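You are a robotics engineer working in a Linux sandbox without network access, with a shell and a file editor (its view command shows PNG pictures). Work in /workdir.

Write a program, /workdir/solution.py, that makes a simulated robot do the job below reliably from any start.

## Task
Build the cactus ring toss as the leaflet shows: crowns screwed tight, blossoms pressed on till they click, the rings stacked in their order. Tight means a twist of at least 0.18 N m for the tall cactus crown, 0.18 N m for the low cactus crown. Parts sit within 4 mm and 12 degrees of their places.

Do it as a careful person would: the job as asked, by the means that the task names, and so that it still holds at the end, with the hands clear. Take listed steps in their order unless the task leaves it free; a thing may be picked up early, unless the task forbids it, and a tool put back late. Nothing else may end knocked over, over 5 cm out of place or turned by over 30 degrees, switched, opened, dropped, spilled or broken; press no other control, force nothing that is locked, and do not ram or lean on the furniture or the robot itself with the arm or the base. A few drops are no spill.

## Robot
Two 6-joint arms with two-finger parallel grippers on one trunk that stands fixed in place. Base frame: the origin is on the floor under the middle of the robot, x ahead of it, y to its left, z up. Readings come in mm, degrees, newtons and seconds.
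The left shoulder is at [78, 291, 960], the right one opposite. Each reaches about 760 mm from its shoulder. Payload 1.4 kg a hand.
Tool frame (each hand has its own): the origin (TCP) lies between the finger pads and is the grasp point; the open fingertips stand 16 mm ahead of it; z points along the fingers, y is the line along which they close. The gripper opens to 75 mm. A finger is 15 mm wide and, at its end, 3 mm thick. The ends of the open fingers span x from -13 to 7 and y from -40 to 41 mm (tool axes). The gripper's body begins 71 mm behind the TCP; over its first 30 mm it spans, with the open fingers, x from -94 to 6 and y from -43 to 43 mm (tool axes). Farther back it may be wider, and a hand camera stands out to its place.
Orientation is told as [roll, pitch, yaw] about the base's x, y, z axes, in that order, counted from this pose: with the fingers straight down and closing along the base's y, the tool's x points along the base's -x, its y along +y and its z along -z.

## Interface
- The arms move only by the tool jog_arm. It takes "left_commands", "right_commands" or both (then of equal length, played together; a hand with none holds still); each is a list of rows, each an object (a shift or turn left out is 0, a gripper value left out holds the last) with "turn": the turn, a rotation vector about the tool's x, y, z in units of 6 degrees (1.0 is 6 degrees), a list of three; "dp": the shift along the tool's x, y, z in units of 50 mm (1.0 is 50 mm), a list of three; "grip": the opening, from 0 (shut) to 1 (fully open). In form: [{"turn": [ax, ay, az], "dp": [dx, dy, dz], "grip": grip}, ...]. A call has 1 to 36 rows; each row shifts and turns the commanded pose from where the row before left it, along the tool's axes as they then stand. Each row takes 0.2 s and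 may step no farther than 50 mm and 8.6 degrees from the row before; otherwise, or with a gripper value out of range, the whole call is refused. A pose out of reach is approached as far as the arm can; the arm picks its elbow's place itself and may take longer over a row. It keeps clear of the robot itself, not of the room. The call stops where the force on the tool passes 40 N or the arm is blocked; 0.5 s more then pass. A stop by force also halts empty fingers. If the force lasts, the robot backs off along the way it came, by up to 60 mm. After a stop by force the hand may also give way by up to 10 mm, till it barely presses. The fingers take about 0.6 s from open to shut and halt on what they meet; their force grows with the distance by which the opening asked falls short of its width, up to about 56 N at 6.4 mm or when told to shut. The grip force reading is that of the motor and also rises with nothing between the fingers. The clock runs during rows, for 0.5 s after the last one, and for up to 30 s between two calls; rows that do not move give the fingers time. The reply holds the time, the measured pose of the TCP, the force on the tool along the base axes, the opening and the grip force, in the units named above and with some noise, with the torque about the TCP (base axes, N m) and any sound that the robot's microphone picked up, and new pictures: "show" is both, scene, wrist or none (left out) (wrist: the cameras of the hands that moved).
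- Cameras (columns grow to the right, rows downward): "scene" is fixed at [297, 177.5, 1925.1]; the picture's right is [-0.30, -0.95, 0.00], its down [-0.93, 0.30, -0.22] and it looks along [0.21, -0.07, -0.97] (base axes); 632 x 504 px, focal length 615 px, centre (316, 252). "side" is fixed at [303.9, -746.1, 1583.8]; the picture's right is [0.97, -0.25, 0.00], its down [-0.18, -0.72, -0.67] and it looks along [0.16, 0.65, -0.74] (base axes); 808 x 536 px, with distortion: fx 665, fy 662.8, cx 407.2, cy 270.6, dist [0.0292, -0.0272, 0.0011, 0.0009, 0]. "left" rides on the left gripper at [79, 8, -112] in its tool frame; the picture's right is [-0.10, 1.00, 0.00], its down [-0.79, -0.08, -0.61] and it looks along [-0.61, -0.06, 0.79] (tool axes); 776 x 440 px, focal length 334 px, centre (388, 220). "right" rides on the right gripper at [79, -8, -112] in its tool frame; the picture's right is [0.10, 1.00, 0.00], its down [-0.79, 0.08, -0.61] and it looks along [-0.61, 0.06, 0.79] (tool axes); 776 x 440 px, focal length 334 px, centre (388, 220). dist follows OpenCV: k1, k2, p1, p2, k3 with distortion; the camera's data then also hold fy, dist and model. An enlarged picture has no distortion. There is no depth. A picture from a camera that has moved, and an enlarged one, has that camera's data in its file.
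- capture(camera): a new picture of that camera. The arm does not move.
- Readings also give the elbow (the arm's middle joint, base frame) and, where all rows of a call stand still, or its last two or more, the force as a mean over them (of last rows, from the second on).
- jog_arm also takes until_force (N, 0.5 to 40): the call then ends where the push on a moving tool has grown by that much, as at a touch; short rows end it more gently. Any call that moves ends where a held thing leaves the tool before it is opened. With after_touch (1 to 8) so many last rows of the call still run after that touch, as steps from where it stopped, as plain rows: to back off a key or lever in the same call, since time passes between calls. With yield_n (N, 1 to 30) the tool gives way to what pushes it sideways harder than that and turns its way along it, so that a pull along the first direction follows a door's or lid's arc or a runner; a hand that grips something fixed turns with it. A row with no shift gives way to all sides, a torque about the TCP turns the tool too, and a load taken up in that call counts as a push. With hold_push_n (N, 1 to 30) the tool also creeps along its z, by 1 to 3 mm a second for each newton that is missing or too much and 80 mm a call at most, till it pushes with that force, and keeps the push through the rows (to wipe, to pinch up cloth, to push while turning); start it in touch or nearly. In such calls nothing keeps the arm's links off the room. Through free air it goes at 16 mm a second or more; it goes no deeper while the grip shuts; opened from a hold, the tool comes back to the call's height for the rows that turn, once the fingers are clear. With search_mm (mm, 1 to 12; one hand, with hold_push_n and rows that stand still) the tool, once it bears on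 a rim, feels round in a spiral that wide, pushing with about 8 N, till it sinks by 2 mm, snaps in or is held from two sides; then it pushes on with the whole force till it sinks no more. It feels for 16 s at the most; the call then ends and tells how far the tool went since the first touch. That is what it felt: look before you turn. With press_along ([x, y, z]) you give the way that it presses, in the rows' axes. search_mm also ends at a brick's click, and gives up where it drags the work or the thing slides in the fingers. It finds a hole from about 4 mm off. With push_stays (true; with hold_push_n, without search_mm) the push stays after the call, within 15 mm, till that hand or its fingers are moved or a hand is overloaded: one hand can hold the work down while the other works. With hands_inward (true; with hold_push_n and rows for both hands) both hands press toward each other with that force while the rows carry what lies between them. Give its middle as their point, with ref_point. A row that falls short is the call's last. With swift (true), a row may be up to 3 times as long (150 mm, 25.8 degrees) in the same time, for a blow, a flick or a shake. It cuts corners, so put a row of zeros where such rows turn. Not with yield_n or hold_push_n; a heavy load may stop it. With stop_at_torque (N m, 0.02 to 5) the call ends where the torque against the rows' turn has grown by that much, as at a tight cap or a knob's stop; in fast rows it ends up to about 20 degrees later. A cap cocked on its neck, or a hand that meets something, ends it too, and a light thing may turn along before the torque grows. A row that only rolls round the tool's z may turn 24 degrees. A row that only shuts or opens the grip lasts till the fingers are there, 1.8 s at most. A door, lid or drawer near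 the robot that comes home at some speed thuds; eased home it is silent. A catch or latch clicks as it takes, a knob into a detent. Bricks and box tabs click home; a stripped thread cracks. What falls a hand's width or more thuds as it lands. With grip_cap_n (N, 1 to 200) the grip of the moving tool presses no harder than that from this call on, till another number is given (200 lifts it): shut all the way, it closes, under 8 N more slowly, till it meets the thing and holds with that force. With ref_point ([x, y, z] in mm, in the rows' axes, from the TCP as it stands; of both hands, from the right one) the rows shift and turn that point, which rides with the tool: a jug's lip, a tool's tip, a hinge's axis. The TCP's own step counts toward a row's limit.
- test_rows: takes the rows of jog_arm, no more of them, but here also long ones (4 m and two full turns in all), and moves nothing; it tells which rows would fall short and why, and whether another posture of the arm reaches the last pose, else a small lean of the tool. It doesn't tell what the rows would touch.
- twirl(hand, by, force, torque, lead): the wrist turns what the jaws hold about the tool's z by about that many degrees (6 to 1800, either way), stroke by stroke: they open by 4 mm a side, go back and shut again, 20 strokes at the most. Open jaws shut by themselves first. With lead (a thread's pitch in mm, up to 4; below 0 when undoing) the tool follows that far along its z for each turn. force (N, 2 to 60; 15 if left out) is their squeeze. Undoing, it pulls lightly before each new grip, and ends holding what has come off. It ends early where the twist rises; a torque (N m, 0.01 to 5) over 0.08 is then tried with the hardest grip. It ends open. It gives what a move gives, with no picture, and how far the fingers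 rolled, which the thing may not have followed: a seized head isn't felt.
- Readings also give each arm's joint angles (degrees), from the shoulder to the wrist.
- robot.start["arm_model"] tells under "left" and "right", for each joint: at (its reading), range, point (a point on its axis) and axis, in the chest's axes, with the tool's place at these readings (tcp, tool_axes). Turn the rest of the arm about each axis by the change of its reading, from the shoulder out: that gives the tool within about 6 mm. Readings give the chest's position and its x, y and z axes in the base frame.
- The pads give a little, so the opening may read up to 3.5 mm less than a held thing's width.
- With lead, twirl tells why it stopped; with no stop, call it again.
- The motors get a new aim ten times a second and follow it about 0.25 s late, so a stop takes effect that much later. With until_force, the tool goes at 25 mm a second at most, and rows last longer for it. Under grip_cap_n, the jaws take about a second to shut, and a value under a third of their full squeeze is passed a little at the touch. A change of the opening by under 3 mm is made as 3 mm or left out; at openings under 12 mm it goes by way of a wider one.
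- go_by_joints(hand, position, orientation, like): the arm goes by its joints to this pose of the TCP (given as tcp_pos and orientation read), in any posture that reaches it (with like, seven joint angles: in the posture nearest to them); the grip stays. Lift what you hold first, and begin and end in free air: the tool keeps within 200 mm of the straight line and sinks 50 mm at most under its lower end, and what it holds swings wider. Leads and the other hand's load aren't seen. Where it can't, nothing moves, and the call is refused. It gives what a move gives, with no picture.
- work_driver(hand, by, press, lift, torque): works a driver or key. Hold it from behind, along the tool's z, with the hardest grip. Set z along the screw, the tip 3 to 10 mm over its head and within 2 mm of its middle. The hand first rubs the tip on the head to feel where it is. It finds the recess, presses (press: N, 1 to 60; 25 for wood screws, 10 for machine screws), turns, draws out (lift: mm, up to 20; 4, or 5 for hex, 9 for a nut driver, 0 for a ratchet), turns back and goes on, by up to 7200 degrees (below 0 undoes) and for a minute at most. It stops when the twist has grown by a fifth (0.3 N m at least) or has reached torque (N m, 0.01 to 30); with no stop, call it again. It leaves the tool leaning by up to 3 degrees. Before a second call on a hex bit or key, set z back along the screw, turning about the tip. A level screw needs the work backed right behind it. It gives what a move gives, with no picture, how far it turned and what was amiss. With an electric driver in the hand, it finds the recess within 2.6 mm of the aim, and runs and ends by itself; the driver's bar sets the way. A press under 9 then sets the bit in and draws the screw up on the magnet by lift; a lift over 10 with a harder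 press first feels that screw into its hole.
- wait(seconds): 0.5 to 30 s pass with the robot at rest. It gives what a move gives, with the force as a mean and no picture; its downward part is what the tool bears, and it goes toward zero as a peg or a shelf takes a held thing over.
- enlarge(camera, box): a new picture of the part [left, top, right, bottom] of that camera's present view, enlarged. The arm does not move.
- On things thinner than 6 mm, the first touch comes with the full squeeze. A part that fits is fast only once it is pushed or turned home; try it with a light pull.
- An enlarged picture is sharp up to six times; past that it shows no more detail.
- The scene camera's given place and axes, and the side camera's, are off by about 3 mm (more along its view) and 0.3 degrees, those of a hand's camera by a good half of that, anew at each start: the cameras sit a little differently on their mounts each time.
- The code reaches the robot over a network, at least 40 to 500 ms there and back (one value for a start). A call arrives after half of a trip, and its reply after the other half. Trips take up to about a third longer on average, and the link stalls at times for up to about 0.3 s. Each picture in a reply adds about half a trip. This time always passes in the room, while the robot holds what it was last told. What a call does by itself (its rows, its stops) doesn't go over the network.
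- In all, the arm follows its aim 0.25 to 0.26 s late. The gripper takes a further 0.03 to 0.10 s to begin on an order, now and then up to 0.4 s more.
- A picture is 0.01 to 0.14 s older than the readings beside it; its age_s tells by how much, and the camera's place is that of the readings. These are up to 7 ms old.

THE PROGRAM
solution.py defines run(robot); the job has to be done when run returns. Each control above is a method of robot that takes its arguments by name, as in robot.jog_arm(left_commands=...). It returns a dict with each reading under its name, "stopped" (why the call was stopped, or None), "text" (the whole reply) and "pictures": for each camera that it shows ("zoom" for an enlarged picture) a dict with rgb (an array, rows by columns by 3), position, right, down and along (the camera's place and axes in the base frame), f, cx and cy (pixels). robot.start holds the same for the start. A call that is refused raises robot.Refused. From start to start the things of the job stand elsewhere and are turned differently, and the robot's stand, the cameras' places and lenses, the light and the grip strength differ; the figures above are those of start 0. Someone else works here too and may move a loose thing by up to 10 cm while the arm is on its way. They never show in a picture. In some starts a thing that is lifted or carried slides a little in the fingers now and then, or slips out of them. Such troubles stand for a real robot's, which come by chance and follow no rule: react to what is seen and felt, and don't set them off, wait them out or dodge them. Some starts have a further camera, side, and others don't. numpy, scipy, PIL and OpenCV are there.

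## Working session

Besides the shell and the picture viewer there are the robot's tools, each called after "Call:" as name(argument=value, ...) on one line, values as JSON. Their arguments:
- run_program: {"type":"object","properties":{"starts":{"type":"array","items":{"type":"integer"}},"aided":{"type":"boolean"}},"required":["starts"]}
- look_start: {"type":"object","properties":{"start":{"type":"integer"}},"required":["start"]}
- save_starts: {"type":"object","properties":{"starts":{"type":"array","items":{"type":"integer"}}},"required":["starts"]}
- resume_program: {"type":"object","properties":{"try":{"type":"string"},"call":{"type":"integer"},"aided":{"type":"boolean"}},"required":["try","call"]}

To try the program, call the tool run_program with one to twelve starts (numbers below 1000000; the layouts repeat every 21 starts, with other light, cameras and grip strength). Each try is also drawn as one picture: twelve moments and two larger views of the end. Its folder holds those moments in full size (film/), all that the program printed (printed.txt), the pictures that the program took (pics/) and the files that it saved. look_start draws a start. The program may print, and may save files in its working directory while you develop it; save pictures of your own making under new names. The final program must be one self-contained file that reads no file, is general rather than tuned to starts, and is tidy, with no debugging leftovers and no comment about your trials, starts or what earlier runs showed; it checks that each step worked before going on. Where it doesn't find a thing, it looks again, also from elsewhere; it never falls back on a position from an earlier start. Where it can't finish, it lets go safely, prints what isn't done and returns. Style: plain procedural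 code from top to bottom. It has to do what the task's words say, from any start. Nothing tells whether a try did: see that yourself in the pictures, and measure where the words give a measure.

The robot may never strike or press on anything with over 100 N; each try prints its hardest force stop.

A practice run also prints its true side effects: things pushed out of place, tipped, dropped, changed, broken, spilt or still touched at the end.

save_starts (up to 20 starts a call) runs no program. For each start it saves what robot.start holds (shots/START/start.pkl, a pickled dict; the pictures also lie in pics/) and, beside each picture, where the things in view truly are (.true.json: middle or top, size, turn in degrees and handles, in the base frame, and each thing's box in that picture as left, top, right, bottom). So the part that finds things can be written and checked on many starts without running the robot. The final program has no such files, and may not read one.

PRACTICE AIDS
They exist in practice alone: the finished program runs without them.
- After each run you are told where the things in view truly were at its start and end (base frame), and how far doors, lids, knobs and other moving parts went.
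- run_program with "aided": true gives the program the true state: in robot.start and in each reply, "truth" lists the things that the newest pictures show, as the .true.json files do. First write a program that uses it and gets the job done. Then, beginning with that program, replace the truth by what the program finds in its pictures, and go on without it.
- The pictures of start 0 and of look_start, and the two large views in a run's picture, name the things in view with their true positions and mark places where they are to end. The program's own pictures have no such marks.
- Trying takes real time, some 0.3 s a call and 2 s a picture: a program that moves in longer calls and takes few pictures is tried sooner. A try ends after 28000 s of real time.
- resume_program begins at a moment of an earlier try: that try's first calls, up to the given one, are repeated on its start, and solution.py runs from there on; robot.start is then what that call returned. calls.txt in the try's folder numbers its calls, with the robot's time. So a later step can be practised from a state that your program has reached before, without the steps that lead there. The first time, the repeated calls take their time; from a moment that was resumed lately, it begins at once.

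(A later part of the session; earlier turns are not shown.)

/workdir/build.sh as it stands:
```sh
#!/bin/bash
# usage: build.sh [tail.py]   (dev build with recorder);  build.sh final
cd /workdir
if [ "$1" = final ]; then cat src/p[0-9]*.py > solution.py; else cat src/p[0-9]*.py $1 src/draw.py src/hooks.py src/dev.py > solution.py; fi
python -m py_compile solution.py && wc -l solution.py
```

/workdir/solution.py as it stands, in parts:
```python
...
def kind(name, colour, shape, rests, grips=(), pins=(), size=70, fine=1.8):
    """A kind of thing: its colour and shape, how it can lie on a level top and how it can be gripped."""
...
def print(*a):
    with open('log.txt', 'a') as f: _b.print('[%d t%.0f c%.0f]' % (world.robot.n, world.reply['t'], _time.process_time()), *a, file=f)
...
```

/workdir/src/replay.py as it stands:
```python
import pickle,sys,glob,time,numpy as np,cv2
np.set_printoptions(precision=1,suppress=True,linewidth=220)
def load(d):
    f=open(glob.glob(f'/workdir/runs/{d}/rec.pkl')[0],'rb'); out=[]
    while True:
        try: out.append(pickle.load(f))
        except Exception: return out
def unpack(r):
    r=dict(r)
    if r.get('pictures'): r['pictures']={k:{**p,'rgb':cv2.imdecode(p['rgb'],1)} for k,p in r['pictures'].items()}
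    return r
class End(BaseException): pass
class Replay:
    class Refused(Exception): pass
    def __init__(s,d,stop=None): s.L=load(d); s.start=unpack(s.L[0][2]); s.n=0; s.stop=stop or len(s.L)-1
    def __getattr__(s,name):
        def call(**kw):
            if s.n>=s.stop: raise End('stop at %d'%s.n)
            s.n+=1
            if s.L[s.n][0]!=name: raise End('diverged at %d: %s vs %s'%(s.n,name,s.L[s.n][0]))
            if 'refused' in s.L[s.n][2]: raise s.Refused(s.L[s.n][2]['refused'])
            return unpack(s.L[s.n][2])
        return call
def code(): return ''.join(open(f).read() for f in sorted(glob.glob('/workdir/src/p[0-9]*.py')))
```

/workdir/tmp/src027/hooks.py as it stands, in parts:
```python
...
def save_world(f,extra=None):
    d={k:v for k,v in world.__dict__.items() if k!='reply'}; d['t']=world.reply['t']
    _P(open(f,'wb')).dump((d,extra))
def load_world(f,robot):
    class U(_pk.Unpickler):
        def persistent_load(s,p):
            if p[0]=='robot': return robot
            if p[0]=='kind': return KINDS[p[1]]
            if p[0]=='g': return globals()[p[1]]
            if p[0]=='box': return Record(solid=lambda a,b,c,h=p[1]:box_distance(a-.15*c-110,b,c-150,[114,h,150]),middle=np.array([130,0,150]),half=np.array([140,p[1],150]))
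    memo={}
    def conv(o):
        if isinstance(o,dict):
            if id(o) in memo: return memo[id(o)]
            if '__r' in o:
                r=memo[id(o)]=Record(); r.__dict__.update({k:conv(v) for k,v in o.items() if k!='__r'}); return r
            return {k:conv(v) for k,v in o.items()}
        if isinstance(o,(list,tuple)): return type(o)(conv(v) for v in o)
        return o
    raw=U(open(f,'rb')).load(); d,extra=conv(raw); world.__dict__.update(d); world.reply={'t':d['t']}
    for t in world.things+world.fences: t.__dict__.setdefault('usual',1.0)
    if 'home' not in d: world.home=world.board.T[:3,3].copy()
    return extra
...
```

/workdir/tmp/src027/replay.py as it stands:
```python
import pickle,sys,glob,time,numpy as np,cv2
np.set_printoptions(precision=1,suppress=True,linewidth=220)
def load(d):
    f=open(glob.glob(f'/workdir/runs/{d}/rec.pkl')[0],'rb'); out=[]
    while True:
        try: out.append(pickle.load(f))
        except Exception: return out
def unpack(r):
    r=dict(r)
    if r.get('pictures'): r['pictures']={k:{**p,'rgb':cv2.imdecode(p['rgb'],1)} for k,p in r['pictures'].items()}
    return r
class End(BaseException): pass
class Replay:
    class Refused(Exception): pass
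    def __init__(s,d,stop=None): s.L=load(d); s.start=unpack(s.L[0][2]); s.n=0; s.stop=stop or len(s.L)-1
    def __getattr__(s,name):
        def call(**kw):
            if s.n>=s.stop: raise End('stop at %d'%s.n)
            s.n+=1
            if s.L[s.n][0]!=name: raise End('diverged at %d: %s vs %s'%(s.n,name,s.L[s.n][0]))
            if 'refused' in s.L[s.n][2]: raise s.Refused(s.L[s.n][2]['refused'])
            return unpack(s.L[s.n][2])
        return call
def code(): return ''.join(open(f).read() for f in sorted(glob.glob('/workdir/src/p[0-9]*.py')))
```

Call:
run_program(starts=[94,99,102,103,105,106,109,110,113,114,116,121])

```text
start 94: the program ran to its end; ended at 106 s after 49 calls; force stops 0; side effects: none; picture: runs/032_start94/film.png
truly, at the start (base frame, mm): game board middle [533.0, 18.0, 795.0], turned -90.0 degrees; long trunk piece middle [374.0, -28.0, 740.0], turned 89.0 degrees; cactus arm middle [622.0, 298.0, 734.0], turned 77.0 degrees; short trunk piece middle [296.0, 269.0, 731.0], turned 91.0 degrees; cactus arm middle [475.0, 273.0, 763.0], turned -90.0 degrees; long trunk piece middle [245.0, -268.0, 740.0], turned 5.0 degrees; cactus arm middle [424.0, 467.0, 734.0], turned -19.0 degrees; barrel cactus middle [553.0, 391.0, 752.0], turned 159.0 degrees; toss ring middle [493.0, -228.0, 725.0], turned -171.0 degrees; toss ring middle [367.0, -256.0, 725.0], turned -29.0 degrees; toss ring middle [555.0, -415.0, 725.0], turned -94.0 degrees; toss ring middle [375.0, -355.0, 725.0], turned -56.0 degrees; tall cactus crown middle [360.0, -170.0, 737.0], turned 84.0 degrees; cactus blossom middle [393.0, 160.0, 727.0], turned -103.0 degrees; low cactus crown middle [260.0, -19.0, 737.0], turned -104.0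 degrees; cactus blossom middle [430.0, 48.0, 727.0], turned -98.0 degrees
truly, at the end (base frame, mm): game board middle [533.0, 18.0, 795.0], turned -90.0 degrees; long trunk piece middle [374.0, -28.0, 740.0], turned 89.0 degrees; cactus arm middle [622.0, 298.0, 734.0], turned 77.0 degrees; short trunk piece middle [296.0, 269.0, 731.0], turned 91.0 degrees; cactus arm middle [475.0, 273.0, 763.0], turned -90.0 degrees; long trunk piece middle [245.0, -268.0, 740.0], turned 5.0 degrees; cactus arm middle [424.0, 467.0, 734.0], turned -19.0 degrees; barrel cactus middle [553.0, 391.0, 752.0], turned 159.0 degrees; toss ring middle [493.0, -228.0, 725.0], turned -171.0 degrees; toss ring middle [367.0, -256.0, 725.0], turned -29.0 degrees; toss ring middle [555.0, -415.0, 725.0], turned -94.0 degrees; toss ring middle [375.0, -355.0, 725.0], turned -56.0 degrees; tall cactus crown middle [360.0, -170.0, 737.0], turned 84.0 degrees; cactus blossom middle [393.0, 160.0, 727.0], turned -103.0 degrees; low cactus crown middle [260.0, -19.0, 737.0], turned -104.0 degrees; cactus blossom middle [430.0, 48.0, 727.0], turned -98.0 degrees
ot QUIET: save_world('w_map.pkl')
                  ~~~~~~~~~~^^^^^^^^^^^^^
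  File "solution.py", line 2300, in save_world
    _P(open(f,'wb')).dump((d,extra))
    ~~~~~~~~~~~~~~~~~~~~~^^^^^^^^^^^
_pickle.PicklingError: Can't pickle <class '<run_path>.Trouble'>: import of module '<run_path>' failed

start 99: the program ran to its end; ended at 129 s after 48 calls; force stops 0; side effects: none; picture: runs/032_start99/film.png
truly, at the start (base frame, mm): game board middle [555.0, 30.0, 795.0], turned -90.0 degrees; long trunk piece middle [386.0, 46.0, 740.0], turned -73.0 degrees; cactus arm middle [259.0, 307.0, 734.0], turned -59.0 degrees; short trunk piece middle [326.0, 134.0, 731.0], turned 24.0 degrees; cactus arm middle [407.0, 258.0, 748.0], turned 178.0 degrees; long trunk piece middle [744.0, -301.0, 740.0], turned -153.0 degrees; cactus arm middle [409.0, 199.0, 745.0], turned 19.0 degrees; barrel cactus middle [363.0, 322.0, 752.0], turned -7.0 degrees; toss ring middle [569.0, -217.0, 725.0], turned -93.0 degrees; toss ring middle [349.0, -44.0, 725.0], turned -86.0 degrees; toss ring middle [432.0, -381.0, 725.0], turned 54.0 degrees; toss ring middle [580.0, -378.0, 725.0], turned -28.0 degrees; tall cactus crown middle [431.0, -80.0, 737.0], turned 36.0 degrees; cactus blossom middle [362.0, -150.0, 727.0], turned 28.0 degrees; low cactus crown middle [446.0, -230.0, 737.0], turned -90.0 degrees; cactus blossom middle [352.0, -238.0, 727.0], turned -32.0 degrees
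truly, at the end (base frame, mm): game board middle [555.0, 30.0, 795.0], turned -90.0 degrees; long trunk piece middle [386.0, 46.0, 740.0], turned -73.0 degrees; cactus arm middle [259.0, 307.0, 734.0], turned -59.0 degrees; short trunk piece middle [326.0, 134.0, 731.0], turned 24.0 degrees; cactus arm middle [407.0, 258.0, 748.0], turned 178.0 degrees; long trunk piece middle [744.0, -301.0, 740.0], turned -153.0 degrees; cactus arm middle [409.0, 199.0, 745.0], turned 19.0 degrees; barrel cactus middle [363.0, 322.0, 752.0], turned -7.0 degrees; toss ring middle [569.0, -217.0, 725.0], turned -93.0 degrees; toss ring middle [349.0, -44.0, 725.0], turned -86.0 degrees; toss ring middle [432.0, -381.0, 725.0], turned 54.0 degrees; toss ring middle [580.0, -378.0, 725.0], turned -28.0 degrees; tall cactus crown middle [431.0, -80.0, 737.0], turned 36.0 degrees; cactus blossom middle [362.0, -150.0, 727.0], turned 28.0 degrees; low cactus crown middle [446.0, -230.0, 737.0], turned -90.0 degrees; cactus blossom middle [352.0, -238.0, 727.0], turned -32.0 degrees
ot QUIET: save_world('w_map.pkl')
                  ~~~~~~~~~~^^^^^^^^^^^^^
  File "solution.py", line 2300, in save_world
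    _P(open(f,'wb')).dump((d,extra))
    ~~~~~~~~~~~~~~~~~~~~~^^^^^^^^^^^
_pickle.PicklingError: Can't pickle <class '<run_path>.Trouble'>: import of module '<run_path>' failed

start 102: the program ran to its end; ended at 107 s after 51 calls; force stops 0; side effects: none; picture: runs/032_start102/film.png
truly, at the start (base frame, mm): game board middle [564.0, 32.0, 795.0], turned -90.0 degrees; long trunk piece middle [449.0, 19.0, 740.0], turned 5.0 degrees; cactus arm middle [683.0, 310.0, 734.0], turned -165.0 degrees; short trunk piece middle [381.0, 321.0, 731.0], turned 139.0 degrees; cactus arm middle [509.0, 408.0, 750.0], turned -159.0 degrees; long trunk piece middle [487.0, -227.0, 740.0], turned 59.0 degrees; cactus arm middle [533.0, 218.0, 734.0], turned 167.0 degrees; barrel cactus middle [336.0, 150.0, 752.0], turned -119.0 degrees; toss ring middle [576.0, -268.0, 725.0], turned -68.0 degrees; toss ring middle [337.0, -333.0, 725.0], turned 51.0 degrees; toss ring middle [519.0, -392.0, 725.0], turned 117.0 degrees; toss ring middle [684.0, -338.0, 725.0], turned -30.0 degrees; tall cactus crown middle [391.0, -193.0, 737.0], turned -98.0 degrees; cactus blossom middle [434.0, 188.0, 727.0], turned 102.0 degrees; low cactus crown middle [348.0, -52.0, 737.0], turned -61.0 degrees; cactus blossom middle [298.0, -201.0, 727.0], turned 61.0 degrees
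truly, at the end (base frame, mm): game board middle [564.0, 32.0, 795.0], turned -90.0 degrees; long trunk piece middle [449.0, 19.0, 740.0], turned 5.0 degrees; cactus arm middle [683.0, 310.0, 734.0], turned -165.0 degrees; short trunk piece middle [381.0, 321.0, 731.0], turned 139.0 degrees; cactus arm middle [509.0, 408.0, 750.0], turned -159.0 degrees; long trunk piece middle [487.0, -227.0, 740.0], turned 59.0 degrees; cactus arm middle [533.0, 218.0, 734.0], turned 167.0 degrees; barrel cactus middle [336.0, 150.0, 752.0], turned -119.0 degrees; toss ring middle [576.0, -268.0, 725.0], turned -68.0 degrees; toss ring middle [337.0, -333.0, 725.0], turned 51.0 degrees; toss ring middle [519.0, -392.0, 725.0], turned 117.0 degrees; toss ring middle [684.0, -338.0, 725.0], turned -30.0 degrees; tall cactus crown middle [391.0, -193.0, 737.0], turned -98.0 degrees; cactus blossom middle [434.0, 188.0, 727.0], turned 102.0 degrees; low cactus crown middle [348.0, -52.0, 737.0], turned -61.0 degrees; cactus blossom middle [298.0, -201.0, 727.0], turned 61.0 degrees
ot QUIET: save_world('w_map.pkl')
                  ~~~~~~~~~~^^^^^^^^^^^^^
  File "solution.py", line 2300, in save_world
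    _P(open(f,'wb')).dump((d,extra))
    ~~~~~~~~~~~~~~~~~~~~~^^^^^^^^^^^
_pickle.PicklingError: Can't pickle <class '<run_path>.Trouble'>: import of module '<run_path>' failed

start 103: the program ran to its end; ended at 110 s after 48 calls; force stops 0; side effects: none; picture: runs/032_start103/film.png
truly, at the start (base frame, mm): game board middle [615.0, -86.0, 795.0], turned -93.0 degrees; long trunk piece middle [762.0, 167.0, 740.0], turned 111.0 degrees; cactus arm middle [473.0, 42.0, 734.0], turned 147.0 degrees; short trunk piece middle [390.0, -56.0, 731.0], turned 42.0 degrees; cactus arm middle [345.0, 324.0, 734.0], turned -125.0 degrees; long trunk piece middle [354.0, -161.0, 740.0], turned -80.0 degrees; cactus arm middle [581.0, 145.0, 754.0], turned -69.0 degrees; barrel cactus middle [455.0, -19.0, 752.0], turned 73.0 degrees; toss ring middle [525.0, -363.0, 725.0], turned -148.0 degrees; toss ring middle [648.0, -414.0, 725.0], turned -5.0 degrees; toss ring middle [382.0, -381.0, 725.0], turned -93.0 degrees; toss ring middle [782.0, -390.0, 725.0], turned 176.0 degrees; tall cactus crown middle [384.0, 81.0, 737.0], turned 76.0 degrees; cactus blossom middle [384.0, -241.0, 727.0], turned 72.0 degrees; low cactus crown middle [487.0, -91.0, 737.0], turned 168.0 degrees; cactus blossom middle [469.0, -192.0, 727.0], turned -5.0 degrees
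truly, at the end (base frame, mm): game board middle [615.0, -86.0, 795.0], turned -93.0 degrees; long trunk piece middle [762.0, 167.0, 740.0], turned 111.0 degrees; cactus arm middle [473.0, 42.0, 734.0], turned 147.0 degrees; short trunk piece middle [390.0, -56.0, 731.0], turned 42.0 degrees; cactus arm middle [345.0, 324.0, 734.0], turned -125.0 degrees; long trunk piece middle [354.0, -161.0, 740.0], turned -80.0 degrees; cactus arm middle [581.0, 145.0, 754.0], turned -69.0 degrees; barrel cactus middle [455.0, -19.0, 752.0], turned 73.0 degrees; toss ring middle [525.0, -363.0, 725.0], turned -148.0 degrees; toss ring middle [648.0, -414.0, 725.0], turned -5.0 degrees; toss ring middle [382.0, -381.0, 725.0], turned -93.0 degrees; toss ring middle [782.0, -390.0, 725.0], turned 176.0 degrees; tall cactus crown middle [384.0, 81.0, 737.0], turned 76.0 degrees; cactus blossom middle [384.0, -241.0, 727.0], turned 72.0 degrees; low cactus crown middle [487.0, -91.0, 737.0], turned 168.0 degrees; cactus blossom middle [469.0, -192.0, 727.0], turned -5.0 degrees
ot QUIET: save_world('w_map.pkl')
                  ~~~~~~~~~~^^^^^^^^^^^^^
  File "solution.py", line 2300, in save_world
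    _P(open(f,'wb')).dump((d,extra))
    ~~~~~~~~~~~~~~~~~~~~~^^^^^^^^^^^
_pickle.PicklingError: Can't pickle <class '<run_path>.Trouble'>: import of module '<run_path>' failed

start 105: the program ran to its end; ended at 103 s after 46 calls; force stops 0; side effects: none; picture: runs/032_start105/film.png
truly, at the start (base frame, mm): game board middle [676.0, 37.0, 795.0], turned 90.0 degrees; long trunk piece middle [446.0, 243.0, 740.0], turned -173.0 degrees; cactus arm middle [799.0, 462.0, 734.0], turned -84.0 degrees; short trunk piece middle [491.0, 64.0, 731.0], turned 107.0 degrees; cactus arm middle [491.0, 256.0, 734.0], turned -90.0 degrees; long trunk piece middle [539.0, -124.0, 740.0], turned 43.0 degrees; cactus arm middle [794.0, 346.0, 734.0], turned -89.0 degrees; barrel cactus middle [463.0, 326.0, 752.0], turned -50.0 degrees; toss ring middle [560.0, -292.0, 725.0], turned 24.0 degrees; toss ring middle [455.0, -96.0, 725.0], turned -5.0 degrees; toss ring middle [654.0, -247.0, 725.0], turned -5.0 degrees; toss ring middle [713.0, -388.0, 725.0], turned -103.0 degrees; tall cactus crown middle [415.0, 74.0, 737.0], turned -10.0 degrees; cactus blossom middle [454.0, -364.0, 727.0], turned -98.0 degrees; low cactus crown middle [558.0, -7.0, 737.0], turned 43.0 degrees; cactus blossom middle [419.0, -233.0, 727.0], turned -99.0 degrees
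truly, at the end (base frame, mm): game board middle [676.0, 37.0, 795.0], turned 90.0 degrees; long trunk piece middle [446.0, 243.0, 740.0], turned -173.0 degrees; cactus arm middle [799.0, 462.0, 734.0], turned -84.0 degrees; short trunk piece middle [491.0, 64.0, 731.0], turned 107.0 degrees; cactus arm middle [491.0, 256.0, 734.0], turned -90.0 degrees; long trunk piece middle [539.0, -124.0, 740.0], turned 43.0 degrees; cactus arm middle [794.0, 346.0, 734.0], turned -89.0 degrees; barrel cactus middle [463.0, 326.0, 752.0], turned -50.0 degrees; toss ring middle [560.0, -292.0, 725.0], turned 24.0 degrees; toss ring middle [455.0, -96.0, 725.0], turned -5.0 degrees; toss ring middle [654.0, -247.0, 725.0], turned -5.0 degrees; toss ring middle [713.0, -388.0, 725.0], turned -103.0 degrees; tall cactus crown middle [415.0, 74.0, 737.0], turned -10.0 degrees; cactus blossom middle [454.0, -364.0, 727.0], turned -98.0 degrees; low cactus crown middle [558.0, -7.0, 737.0], turned 43.0 degrees; cactus blossom middle [419.0, -233.0, 727.0], turned -99.0 degrees
ot QUIET: save_world('w_map.pkl')
                  ~~~~~~~~~~^^^^^^^^^^^^^
  File "solution.py", line 2300, in save_world
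    _P(open(f,'wb')).dump((d,extra))
    ~~~~~~~~~~~~~~~~~~~~~^^^^^^^^^^^
_pickle.PicklingError: Can't pickle <class '<run_path>.Trouble'>: import of module '<run_path>' failed

start 106: the program ran to its end; ended at 115 s after 48 calls; force stops 0; side effects: none; picture: runs/032_start106/film.png
truly, at the start (base frame, mm): game board middle [555.0, 30.0, 795.0], turned -90.0 degrees; long trunk piece middle [438.0, 193.0, 740.0], turned 58.0 degrees; cactus arm middle [702.0, 291.0, 734.0], turned -30.0 degrees; short trunk piece middle [330.0, -116.0, 731.0], turned 122.0 degrees; cactus arm middle [628.0, 395.0, 750.0], turned -67.0 degrees; long trunk piece middle [382.0, -17.0, 740.0], turned -86.0 degrees; cactus arm middle [540.0, 294.0, 746.0], turned -82.0 degrees; barrel cactus middle [294.0, 133.0, 752.0], turned -156.0 degrees; toss ring middle [425.0, -145.0, 725.0], turned -36.0 degrees; toss ring middle [443.0, -285.0, 725.0], turned 12.0 degrees; toss ring middle [592.0, -229.0, 725.0], turned 6.0 degrees; toss ring middle [696.0, -366.0, 725.0], turned 1.0 degrees; tall cactus crown middle [322.0, 249.0, 737.0], turned -63.0 degrees; cactus blossom middle [331.0, 15.0, 727.0], turned 121.0 degrees; low cactus crown middle [397.0, 56.0, 737.0], turned -15.0 degrees; cactus blossom middle [297.0, -33.0, 727.0], turned -16.0 degrees
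truly, at the end (base frame, mm): game board middle [555.0, 30.0, 795.0], turned -90.0 degrees; long trunk piece middle [438.0, 193.0, 740.0], turned 58.0 degrees; cactus arm middle [702.0, 291.0, 734.0], turned -30.0 degrees; short trunk piece middle [330.0, -116.0, 731.0], turned 122.0 degrees; cactus arm middle [628.0, 395.0, 750.0], turned -67.0 degrees; long trunk piece middle [382.0, -17.0, 740.0], turned -86.0 degrees; cactus arm middle [540.0, 294.0, 746.0], turned -82.0 degrees; barrel cactus middle [294.0, 133.0, 752.0], turned -156.0 degrees; toss ring middle [425.0, -145.0, 725.0], turned -36.0 degrees; toss ring middle [443.0, -285.0, 725.0], turned 12.0 degrees; toss ring middle [592.0, -229.0, 725.0], turned 6.0 degrees; toss ring middle [696.0, -366.0, 725.0], turned 1.0 degrees; tall cactus crown middle [322.0, 249.0, 737.0], turned -63.0 degrees; cactus blossom middle [331.0, 15.0, 727.0], turned 121.0 degrees; low cactus crown middle [397.0, 56.0, 737.0], turned -15.0 degrees; cactus blossom middle [297.0, -33.0, 727.0], turned -16.0 degrees
ot QUIET: save_world('w_map.pkl')
                  ~~~~~~~~~~^^^^^^^^^^^^^
  File "solution.py", line 2300, in save_world
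    _P(open(f,'wb')).dump((d,extra))
    ~~~~~~~~~~~~~~~~~~~~~^^^^^^^^^^^
_pickle.PicklingError: Can't pickle <class '<run_path>.Trouble'>: import of module '<run_path>' failed

start 109: the program ran to its end; ended at 106 s after 45 calls; force stops 0; side effects: none; picture: runs/032_start109/film.png
truly, at the start (base frame, mm): game board middle [685.0, 98.0, 795.0], turned -90.0 degrees; long trunk piece middle [409.0, 356.0, 740.0], turned 8.0 degrees; cactus arm middle [556.0, 371.0, 746.0], turned 157.0 degrees; short trunk piece middle [486.0, 151.0, 731.0], turned -103.0 degrees; cactus arm middle [787.0, 309.0, 734.0], turned 50.0 degrees; long trunk piece middle [500.0, 89.0, 740.0], turned 59.0 degrees; cactus arm middle [534.0, 191.0, 734.0], turned 159.0 degrees; barrel cactus middle [474.0, 19.0, 752.0], turned 77.0 degrees; toss ring middle [743.0, -219.0, 725.0], turned 161.0 degrees; toss ring middle [456.0, -90.0, 725.0], turned -105.0 degrees; toss ring middle [545.0, -300.0, 725.0], turned -18.0 degrees; toss ring middle [586.0, -186.0, 725.0], turned -24.0 degrees; tall cactus crown middle [403.0, 85.0, 737.0], turned -100.0 degrees; cactus blossom middle [417.0, 271.0, 727.0], turned -50.0 degrees; low cactus crown middle [556.0, -102.0, 737.0], turned -17.0 degrees; cactus blossom middle [586.0, -27.0, 727.0], turned 175.0 degrees
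truly, at the end (base frame, mm): game board middle [685.0, 98.0, 795.0], turned -90.0 degrees; long trunk piece middle [409.0, 356.0, 740.0], turned 8.0 degrees; cactus arm middle [556.0, 371.0, 746.0], turned 157.0 degrees; short trunk piece middle [486.0, 151.0, 731.0], turned -103.0 degrees; cactus arm middle [787.0, 309.0, 734.0], turned 50.0 degrees; long trunk piece middle [500.0, 89.0, 740.0], turned 59.0 degrees; cactus arm middle [534.0, 191.0, 734.0], turned 159.0 degrees; barrel cactus middle [474.0, 19.0, 752.0], turned 77.0 degrees; toss ring middle [743.0, -219.0, 725.0], turned 161.0 degrees; toss ring middle [456.0, -90.0, 725.0], turned -105.0 degrees; toss ring middle [545.0, -300.0, 725.0], turned -18.0 degrees; toss ring middle [586.0, -186.0, 725.0], turned -24.0 degrees; tall cactus crown middle [403.0, 85.0, 737.0], turned -100.0 degrees; cactus blossom middle [417.0, 271.0, 727.0], turned -50.0 degrees; low cactus crown middle [556.0, -102.0, 737.0], turned -17.0 degrees; cactus blossom middle [586.0, -27.0, 727.0], turned 175.0 degrees
ot QUIET: save_world('w_map.pkl')
                  ~~~~~~~~~~^^^^^^^^^^^^^
  File "solution.py", line 2300, in save_world
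    _P(open(f,'wb')).dump((d,extra))
    ~~~~~~~~~~~~~~~~~~~~~^^^^^^^^^^^
_pickle.PicklingError: Can't pickle <class '<run_path>.Trouble'>: import of module '<run_path>' failed

start 110: the program ran to its end; ended at 106 s after 48 calls; force stops 0; side effects: none; picture: runs/032_start110/film.png
truly, at the start (base frame, mm): game board middle [605.0, -70.0, 795.0], turned -90.0 degrees; long trunk piece middle [455.0, 34.0, 740.0], turned -171.0 degrees; cactus arm middle [765.0, 126.0, 734.0], turned -113.0 degrees; short trunk piece middle [441.0, -21.0, 731.0], turned -174.0 degrees; cactus arm middle [536.0, 230.0, 760.0], turned 4.0 degrees; long trunk piece middle [659.0, -504.0, 740.0], turned 82.0 degrees; cactus arm middle [517.0, 335.0, 734.0], turned 164.0 degrees; barrel cactus middle [428.0, 181.0, 752.0], turned 86.0 degrees; toss ring middle [607.0, -423.0, 725.0], turned -45.0 degrees; toss ring middle [463.0, -344.0, 725.0], turned -11.0 degrees; toss ring middle [621.0, -296.0, 725.0], turned -81.0 degrees; toss ring middle [357.0, -317.0, 725.0], turned 173.0 degrees; tall cactus crown middle [460.0, -107.0, 737.0], turned 149.0 degrees; cactus blossom middle [359.0, -107.0, 727.0], turned 65.0 degrees; low cactus crown middle [458.0, -481.0, 737.0], turned 169.0 degrees; cactus blossom middle [456.0, -203.0, 727.0], turned 85.0 degrees
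truly, at the end (base frame, mm): game board middle [605.0, -70.0, 795.0], turned -90.0 degrees; long trunk piece middle [455.0, 34.0, 740.0], turned -171.0 degrees; cactus arm middle [765.0, 126.0, 734.0], turned -113.0 degrees; short trunk piece middle [441.0, -21.0, 731.0], turned -174.0 degrees; cactus arm middle [536.0, 230.0, 760.0], turned 4.0 degrees; long trunk piece middle [659.0, -504.0, 740.0], turned 82.0 degrees; cactus arm middle [517.0, 335.0, 734.0], turned 164.0 degrees; barrel cactus middle [428.0, 181.0, 752.0], turned 86.0 degrees; toss ring middle [607.0, -423.0, 725.0], turned -45.0 degrees; toss ring middle [463.0, -344.0, 725.0], turned -11.0 degrees; toss ring middle [621.0, -296.0, 725.0], turned -81.0 degrees; toss ring middle [357.0, -317.0, 725.0], turned 173.0 degrees; tall cactus crown middle [460.0, -107.0, 737.0], turned 149.0 degrees; cactus blossom middle [359.0, -107.0, 727.0], turned 65.0 degrees; low cactus crown middle [458.0, -481.0, 737.0], turned 169.0 degrees; cactus blossom middle [456.0, -203.0, 727.0], turned 85.0 degrees
ot QUIET: save_world('w_map.pkl')
                  ~~~~~~~~~~^^^^^^^^^^^^^
  File "solution.py", line 2300, in save_world
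    _P(open(f,'wb')).dump((d,extra))
    ~~~~~~~~~~~~~~~~~~~~~^^^^^^^^^^^
_pickle.PicklingError: Can't pickle <class '<run_path>.Trouble'>: import of module '<run_path>' failed

start 113: the program ran to its end; ended at 113 s after 49 calls; force stops 0; side effects: none; picture: runs/032_start113/film.png
truly, at the start (base frame, mm): game board middle [678.0, -100.0, 795.0], turned -91.0 degrees; long trunk piece middle [668.0, 293.0, 740.0], turned 65.0 degrees; cactus arm middle [447.0, 21.0, 734.0], turned -80.0 degrees; short trunk piece middle [407.0, -124.0, 731.0], turned 178.0 degrees; cactus arm middle [690.0, 148.0, 746.0], turned -85.0 degrees; long trunk piece middle [403.0, -14.0, 740.0], turned 172.0 degrees; cactus arm middle [436.0, 233.0, 750.0], turned 141.0 degrees; barrel cactus middle [471.0, 112.0, 752.0], turned -156.0 degrees; toss ring middle [512.0, -458.0, 725.0], turned 2.0 degrees; toss ring middle [550.0, -263.0, 725.0], turned 93.0 degrees; toss ring middle [668.0, -405.0, 725.0], turned 103.0 degrees; toss ring middle [737.0, -512.0, 725.0], turned 51.0 degrees; tall cactus crown middle [536.0, -169.0, 737.0], turned 14.0 degrees; cactus blossom middle [470.0, -174.0, 727.0], turned 170.0 degrees; low cactus crown middle [403.0, 89.0, 737.0], turned 153.0 degrees; cactus blossom middle [509.0, -96.0, 727.0], turned -49.0 degrees
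truly, at the end (base frame, mm): game board middle [678.0, -100.0, 795.0], turned -91.0 degrees; long trunk piece middle [668.0, 293.0, 740.0], turned 65.0 degrees; cactus arm middle [447.0, 21.0, 734.0], turned -80.0 degrees; short trunk piece middle [407.0, -124.0, 731.0], turned 178.0 degrees; cactus arm middle [690.0, 148.0, 746.0], turned -85.0 degrees; long trunk piece middle [403.0, -14.0, 740.0], turned 172.0 degrees; cactus arm middle [436.0, 233.0, 750.0], turned 141.0 degrees; barrel cactus middle [471.0, 112.0, 752.0], turned -156.0 degrees; toss ring middle [512.0, -458.0, 725.0], turned 2.0 degrees; toss ring middle [550.0, -263.0, 725.0], turned 93.0 degrees; toss ring middle [668.0, -405.0, 725.0], turned 103.0 degrees; toss ring middle [737.0, -512.0, 725.0], turned 51.0 degrees; tall cactus crown middle [536.0, -169.0, 737.0], turned 14.0 degrees; cactus blossom middle [470.0, -174.0, 727.0], turned 170.0 degrees; low cactus crown middle [403.0, 89.0, 737.0], turned 153.0 degrees; cactus blossom middle [509.0, -96.0, 727.0], turned -49.0 degrees
ot QUIET: save_world('w_map.pkl')
                  ~~~~~~~~~~^^^^^^^^^^^^^
  File "solution.py", line 2300, in save_world
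    _P(open(f,'wb')).dump((d,extra))
    ~~~~~~~~~~~~~~~~~~~~~^^^^^^^^^^^
_pickle.PicklingError: Can't pickle <class '<run_path>.Trouble'>: import of module '<run_path>' failed

start 114: the program ran to its end; ended at 100 s after 47 calls; force stops 0; side effects: none; picture: runs/032_start114/film.png
truly, at the start (base frame, mm): game board middle [607.0, 31.0, 795.0], turned -97.0 degrees; long trunk piece middle [339.0, -68.0, 740.0], turned 24.0 degrees; cactus arm middle [743.0, 375.0, 734.0], turned -4.0 degrees; short trunk piece middle [332.0, 272.0, 731.0], turned -167.0 degrees; cactus arm middle [392.0, 299.0, 734.0], turned -15.0 degrees; long trunk piece middle [464.0, -28.0, 740.0], turned -55.0 degrees; cactus arm middle [382.0, 199.0, 734.0], turned -138.0 degrees; barrel cactus middle [487.0, 33.0, 752.0], turned 7.0 degrees; toss ring middle [477.0, -270.0, 725.0], turned -33.0 degrees; toss ring middle [377.0, -201.0, 725.0], turned 109.0 degrees; toss ring middle [646.0, -263.0, 725.0], turned -119.0 degrees; toss ring middle [524.0, -387.0, 725.0], turned 141.0 degrees; tall cactus crown middle [406.0, -74.0, 737.0], turned -177.0 degrees; cactus blossom middle [359.0, 219.0, 727.0], turned -82.0 degrees; low cactus crown middle [408.0, 240.0, 737.0], turned 169.0 degrees; cactus blossom middle [489.0, 147.0, 727.0], turned 134.0 degrees
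truly, at the end (base frame, mm): game board middle [607.0, 31.0, 795.0], turned -97.0 degrees; long trunk piece middle [339.0, -68.0, 740.0], turned 24.0 degrees; cactus arm middle [743.0, 375.0, 734.0], turned -4.0 degrees; short trunk piece middle [332.0, 272.0, 731.0], turned -167.0 degrees; cactus arm middle [392.0, 299.0, 734.0], turned -15.0 degrees; long trunk piece middle [464.0, -28.0, 740.0], turned -55.0 degrees; cactus arm middle [382.0, 199.0, 734.0], turned -138.0 degrees; barrel cactus middle [487.0, 33.0, 752.0], turned 7.0 degrees; toss ring middle [477.0, -270.0, 725.0], turned -33.0 degrees; toss ring middle [377.0, -201.0, 725.0], turned 109.0 degrees; toss ring middle [646.0, -263.0, 725.0], turned -119.0 degrees; toss ring middle [524.0, -387.0, 725.0], turned 141.0 degrees; tall cactus crown middle [406.0, -74.0, 737.0], turned -177.0 degrees; cactus blossom middle [359.0, 219.0, 727.0], turned -82.0 degrees; low cactus crown middle [408.0, 240.0, 737.0], turned 169.0 degrees; cactus blossom middle [489.0, 147.0, 727.0], turned 134.0 degrees
ot QUIET: save_world('w_map.pkl')
                  ~~~~~~~~~~^^^^^^^^^^^^^
  File "solution.py", line 2300, in save_world
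    _P(open(f,'wb')).dump((d,extra))
    ~~~~~~~~~~~~~~~~~~~~~^^^^^^^^^^^
_pickle.PicklingError: Can't pickle <class '<run_path>.Trouble'>: import of module '<run_path>' failed

start 116: the program ran to its end; ended at 98 s after 45 calls; force stops 0; side effects: none; picture: runs/032_start116/film.png
truly, at the start (base frame, mm): game board middle [532.0, 68.0, 795.0], turned -91.0 degrees; long trunk piece middle [424.0, 103.0, 740.0], turned -169.0 degrees; cactus arm middle [250.0, 96.0, 734.0], turned 98.0 degrees; short trunk piece middle [284.0, 427.0, 731.0], turned -8.0 degrees; cactus arm middle [792.0, 292.0, 734.0], turned -140.0 degrees; long trunk piece middle [540.0, -160.0, 740.0], turned -87.0 degrees; cactus arm middle [248.0, 386.0, 734.0], turned -124.0 degrees; barrel cactus middle [274.0, 212.0, 752.0], turned -82.0 degrees; toss ring middle [284.0, -239.0, 725.0], turned 38.0 degrees; toss ring middle [381.0, -153.0, 725.0], turned -146.0 degrees; toss ring middle [577.0, -298.0, 725.0], turned -110.0 degrees; toss ring middle [468.0, -336.0, 725.0], turned 51.0 degrees; tall cactus crown middle [315.0, -38.0, 737.0], turned -122.0 degrees; cactus blossom middle [303.0, 269.0, 727.0], turned -169.0 degrees; low cactus crown middle [236.0, 8.0, 737.0], turned -89.0 degrees; cactus blossom middle [340.0, 38.0, 727.0], turned -143.0 degrees
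truly, at the end (base frame, mm): game board middle [532.0, 68.0, 795.0], turned -91.0 degrees; long trunk piece middle [424.0, 103.0, 740.0], turned -169.0 degrees; cactus arm middle [250.0, 96.0, 734.0], turned 98.0 degrees; short trunk piece middle [284.0, 427.0, 731.0], turned -8.0 degrees; cactus arm middle [792.0, 292.0, 734.0], turned -140.0 degrees; long trunk piece middle [540.0, -160.0, 740.0], turned -87.0 degrees; cactus arm middle [248.0, 386.0, 734.0], turned -124.0 degrees; barrel cactus middle [274.0, 212.0, 752.0], turned -82.0 degrees; toss ring middle [284.0, -239.0, 725.0], turned 38.0 degrees; toss ring middle [381.0, -153.0, 725.0], turned -146.0 degrees; toss ring middle [577.0, -298.0, 725.0], turned -110.0 degrees; toss ring middle [468.0, -336.0, 725.0], turned 51.0 degrees; tall cactus crown middle [315.0, -38.0, 737.0], turned -122.0 degrees; cactus blossom middle [303.0, 269.0, 727.0], turned -169.0 degrees; low cactus crown middle [236.0, 8.0, 737.0], turned -89.0 degrees; cactus blossom middle [340.0, 38.0, 727.0], turned -143.0 degrees
ot QUIET: save_world('w_map.pkl')
                  ~~~~~~~~~~^^^^^^^^^^^^^
  File "solution.py", line 2300, in save_world
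    _P(open(f,'wb')).dump((d,extra))
    ~~~~~~~~~~~~~~~~~~~~~^^^^^^^^^^^
_pickle.PicklingError: Can't pickle <class '<run_path>.Trouble'>: import of module '<run_path>' failed

start 121: the program ran to its end; ended at 103 s after 49 calls; force stops 0; side effects: none; picture: runs/032_start121/film.png
truly, at the start (base frame, mm): game board middle [467.0, 143.0, 795.0], turned -89.0 degrees; long trunk piece middle [340.0, 343.0, 740.0], turned 3.0 degrees; cactus arm middle [196.0, 129.0, 734.0], turned -34.0 degrees; short trunk piece middle [352.0, 241.0, 731.0], turned -160.0 degrees; cactus arm middle [301.0, 173.0, 734.0], turned -108.0 degrees; long trunk piece middle [477.0, -76.0, 740.0], turned 159.0 degrees; cactus arm middle [699.0, 460.0, 734.0], turned -81.0 degrees; barrel cactus middle [269.0, 418.0, 752.0], turned 165.0 degrees; toss ring middle [249.0, -72.0, 725.0], turned 131.0 degrees; toss ring middle [427.0, -271.0, 725.0], turned -62.0 degrees; toss ring middle [572.0, -195.0, 725.0], turned 163.0 degrees; toss ring middle [477.0, -157.0, 725.0], turned -142.0 degrees; tall cactus crown middle [355.0, -138.0, 737.0], turned -161.0 degrees; cactus blossom middle [369.0, -41.0, 727.0], turned -43.0 degrees; low cactus crown middle [210.0, 303.0, 737.0], turned -121.0 degrees; cactus blossom middle [278.0, 29.0, 727.0], turned 42.0 degrees
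truly, at the end (base frame, mm): game board middle [467.0, 143.0, 795.0], turned -89.0 degrees; long trunk piece middle [340.0, 343.0, 740.0], turned 3.0 degrees; cactus arm middle [196.0, 129.0, 734.0], turned -34.0 degrees; short trunk piece middle [352.0, 241.0, 731.0], turned -160.0 degrees; cactus arm middle [301.0, 173.0, 734.0], turned -108.0 degrees; long trunk piece middle [477.0, -76.0, 740.0], turned 159.0 degrees; cactus arm middle [699.0, 460.0, 734.0], turned -81.0 degrees; barrel cactus middle [269.0, 418.0, 752.0], turned 165.0 degrees; toss ring middle [249.0, -72.0, 725.0], turned 131.0 degrees; toss ring middle [427.0, -271.0, 725.0], turned -62.0 degrees; toss ring middle [572.0, -195.0, 725.0], turned 163.0 degrees; toss ring middle [477.0, -157.0, 725.0], turned -142.0 degrees; tall cactus crown middle [355.0, -138.0, 737.0], turned -161.0 degrees; cactus blossom middle [369.0, -41.0, 727.0], turned -43.0 degrees; low cactus crown middle [210.0, 303.0, 737.0], turned -121.0 degrees; cactus blossom middle [278.0, 29.0, 727.0], turned 42.0 degrees
ot QUIET: save_world('w_map.pkl')
                  ~~~~~~~~~~^^^^^^^^^^^^^
  File "solution.py", line 2300, in save_world
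    _P(open(f,'wb')).dump((d,extra))
    ~~~~~~~~~~~~~~~~~~~~~^^^^^^^^^^^
_pickle.PicklingError: Can't pickle <class '<run_path>.Trouble'>: import of module '<run_path>' failed
```

```bash
cd /workdir; sed -i "s/if k!='reply'}/if k not in ('reply','troubles')}/" src/hooks.py; sed -i "s/    if 'home' not in d:/    world.troubles=(Trouble,getattr(robot,'Refused',Trouble),ValueError,IndexError,cv2.error)\n    if 'home' not in d:/" src/hooks.py; ./build.sh
cat > tmp/rp.py <<'E'
import sys,os; sys.path.insert(0,'/workdir/src')
from replay import *
d=sys.argv[1]; os.makedirs('/workdir/tmp/rp_'+d,exist_ok=True); os.chdir('/workdir/tmp/rp_'+d)
if os.path.exists('log.txt'): os.remove('log.txt')
G={'__name__':'x'}; exec(open('/workdir/solution.py').read(),G)
try: G['run'](Replay(d))
except End as e: print(d,e)
w=G['world']
print(open('log.txt').read()[:900])
print([(t.kind.name,tuple(int(v) for v in G['middle_of'](t).round()),round(float(t.score),2)) for t in w.things])
E
python tmp/rp.py 032_start99 & python tmp/rp.py 032_start94; wait; grep -c . runs/032*/log.txt; grep -h -E "SAYS|free way|did not" runs/032*/log.txt
```

```text
2400 solution.py
032_start94 stop at 49
[19 t11 c12]  survey 17 things 17 board (array([535.2,  25.6]), np.float64(90.2)) [('cactus arm', np.float64(0.76)), ('low crown', np.float64(0.73)), ('cactus arm', np.float64(0.75))]
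[49 t106 c51] BEARINGS table 722.6 (array([ 0.4,  1.2, -0.6,  0.1,  1.9,  1.8]), array([-4.3,  0.6,  0.3,  0.2, -1.6,  0. ])) (array([-0.1,  0.3, -0.2,  0.8,  0.1,  0.6]), array([-1.2, -2. ,  0.3,  0.1, -1.1,  0. ]))
[49 t106 c51] STEP 0 long trunk

[('board', (532, 16, 791), 1.0), ('rack', (475, 269, 742), 0.91), ('short trunk', (294, 268, 733), 0.94), ('cactus arm', (621, 297, 737), 0.91), ('cactus arm', (423, 467, 736), 0.98), ('low crown', (238, -274, 740), 0.88), ('tall crown', (361, -173, 739), 0.98), ('barrel', (551, 390, 754), 0.84), ('yellow blossom', (428, 46, 729), 0.94), ('orange ring', (365, -259, 727), 0.98), ('red ring', (491, -231, 728), 0.99), ('pink blossom', (391, 159, 729), 0.96), ('blue ring', (373, -359, 727), 0.98), ('white ring', (554, -419, 728), 0.97), ('long trunk', (372, -30, 742), 0.87), ('low crown', (260, -22, 739), 0.97), ('cactus arm', (473, 272, 766), 0.84)]
032_start99 stop at 48
[17 t13 c12]  survey 15 things 17 board (array([556.2,  36.8]), np.float64(-90.0)) [('cactus arm', np.float64(0.74)), ('cactus arm', np.float64(0.79))]
[48 t129 c52] BEARINGS table 722.3 (array([ 0.4,  0.5, -0.6,  5. ,  1.3, -1.2]), array([18.8,  9.4, -7.4,  0.2, -1.3,  0. ])) (array([ 0.3,  0.8, -0.9, -1.3, -0. ,  2.2]), array([-5.9,  2. ,  0. , -0.1, -1.5,  0. ]))
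[48 t129 c52] STEP 0 long trunk

[('board', (561, 37, 790), 1.0), ('long trunk', (389, 53, 741), 0.96), ('cactus arm', (409, 267, 750), 0.94), ('short trunk', (329, 141, 732), 0.95), ('cactus arm', (261, 314, 736), 0.98), ('low crown', (455, -224, 738), 0.95), ('tall crown', (437, -76, 739), 0.94), ('long trunk', (753, -295, 743), 0.94), ('barrel', (365, 331, 753), 0.88), ('yellow blossom', (357, -232, 728), 0.81), ('orange ring', (353, -38, 727), 0.98), ('red ring', (575, -210, 728), 0.98), ('pink blossom', (366, -144, 728), 0.8), ('blue ring', (587, -373, 728), 0.98), ('white ring', (438, -377, 727), 0.97), ('rack', (529, 329, 742), 0.8), ('cactus arm', (412, 208, 748), 0.9)]
runs/032_start102/log.txt:19
runs/032_start103/log.txt:19
runs/032_start105/log.txt:19
runs/032_start106/log.txt:19
runs/032_start109/log.txt:19
runs/032_start110/log.txt:19
runs/032_start113/log.txt:19
runs/032_start114/log.txt:19
runs/032_start116/log.txt:19
runs/032_start121/log.txt:19
runs/032_start94/log.txt:19
runs/032_start99/log.txt:19
```

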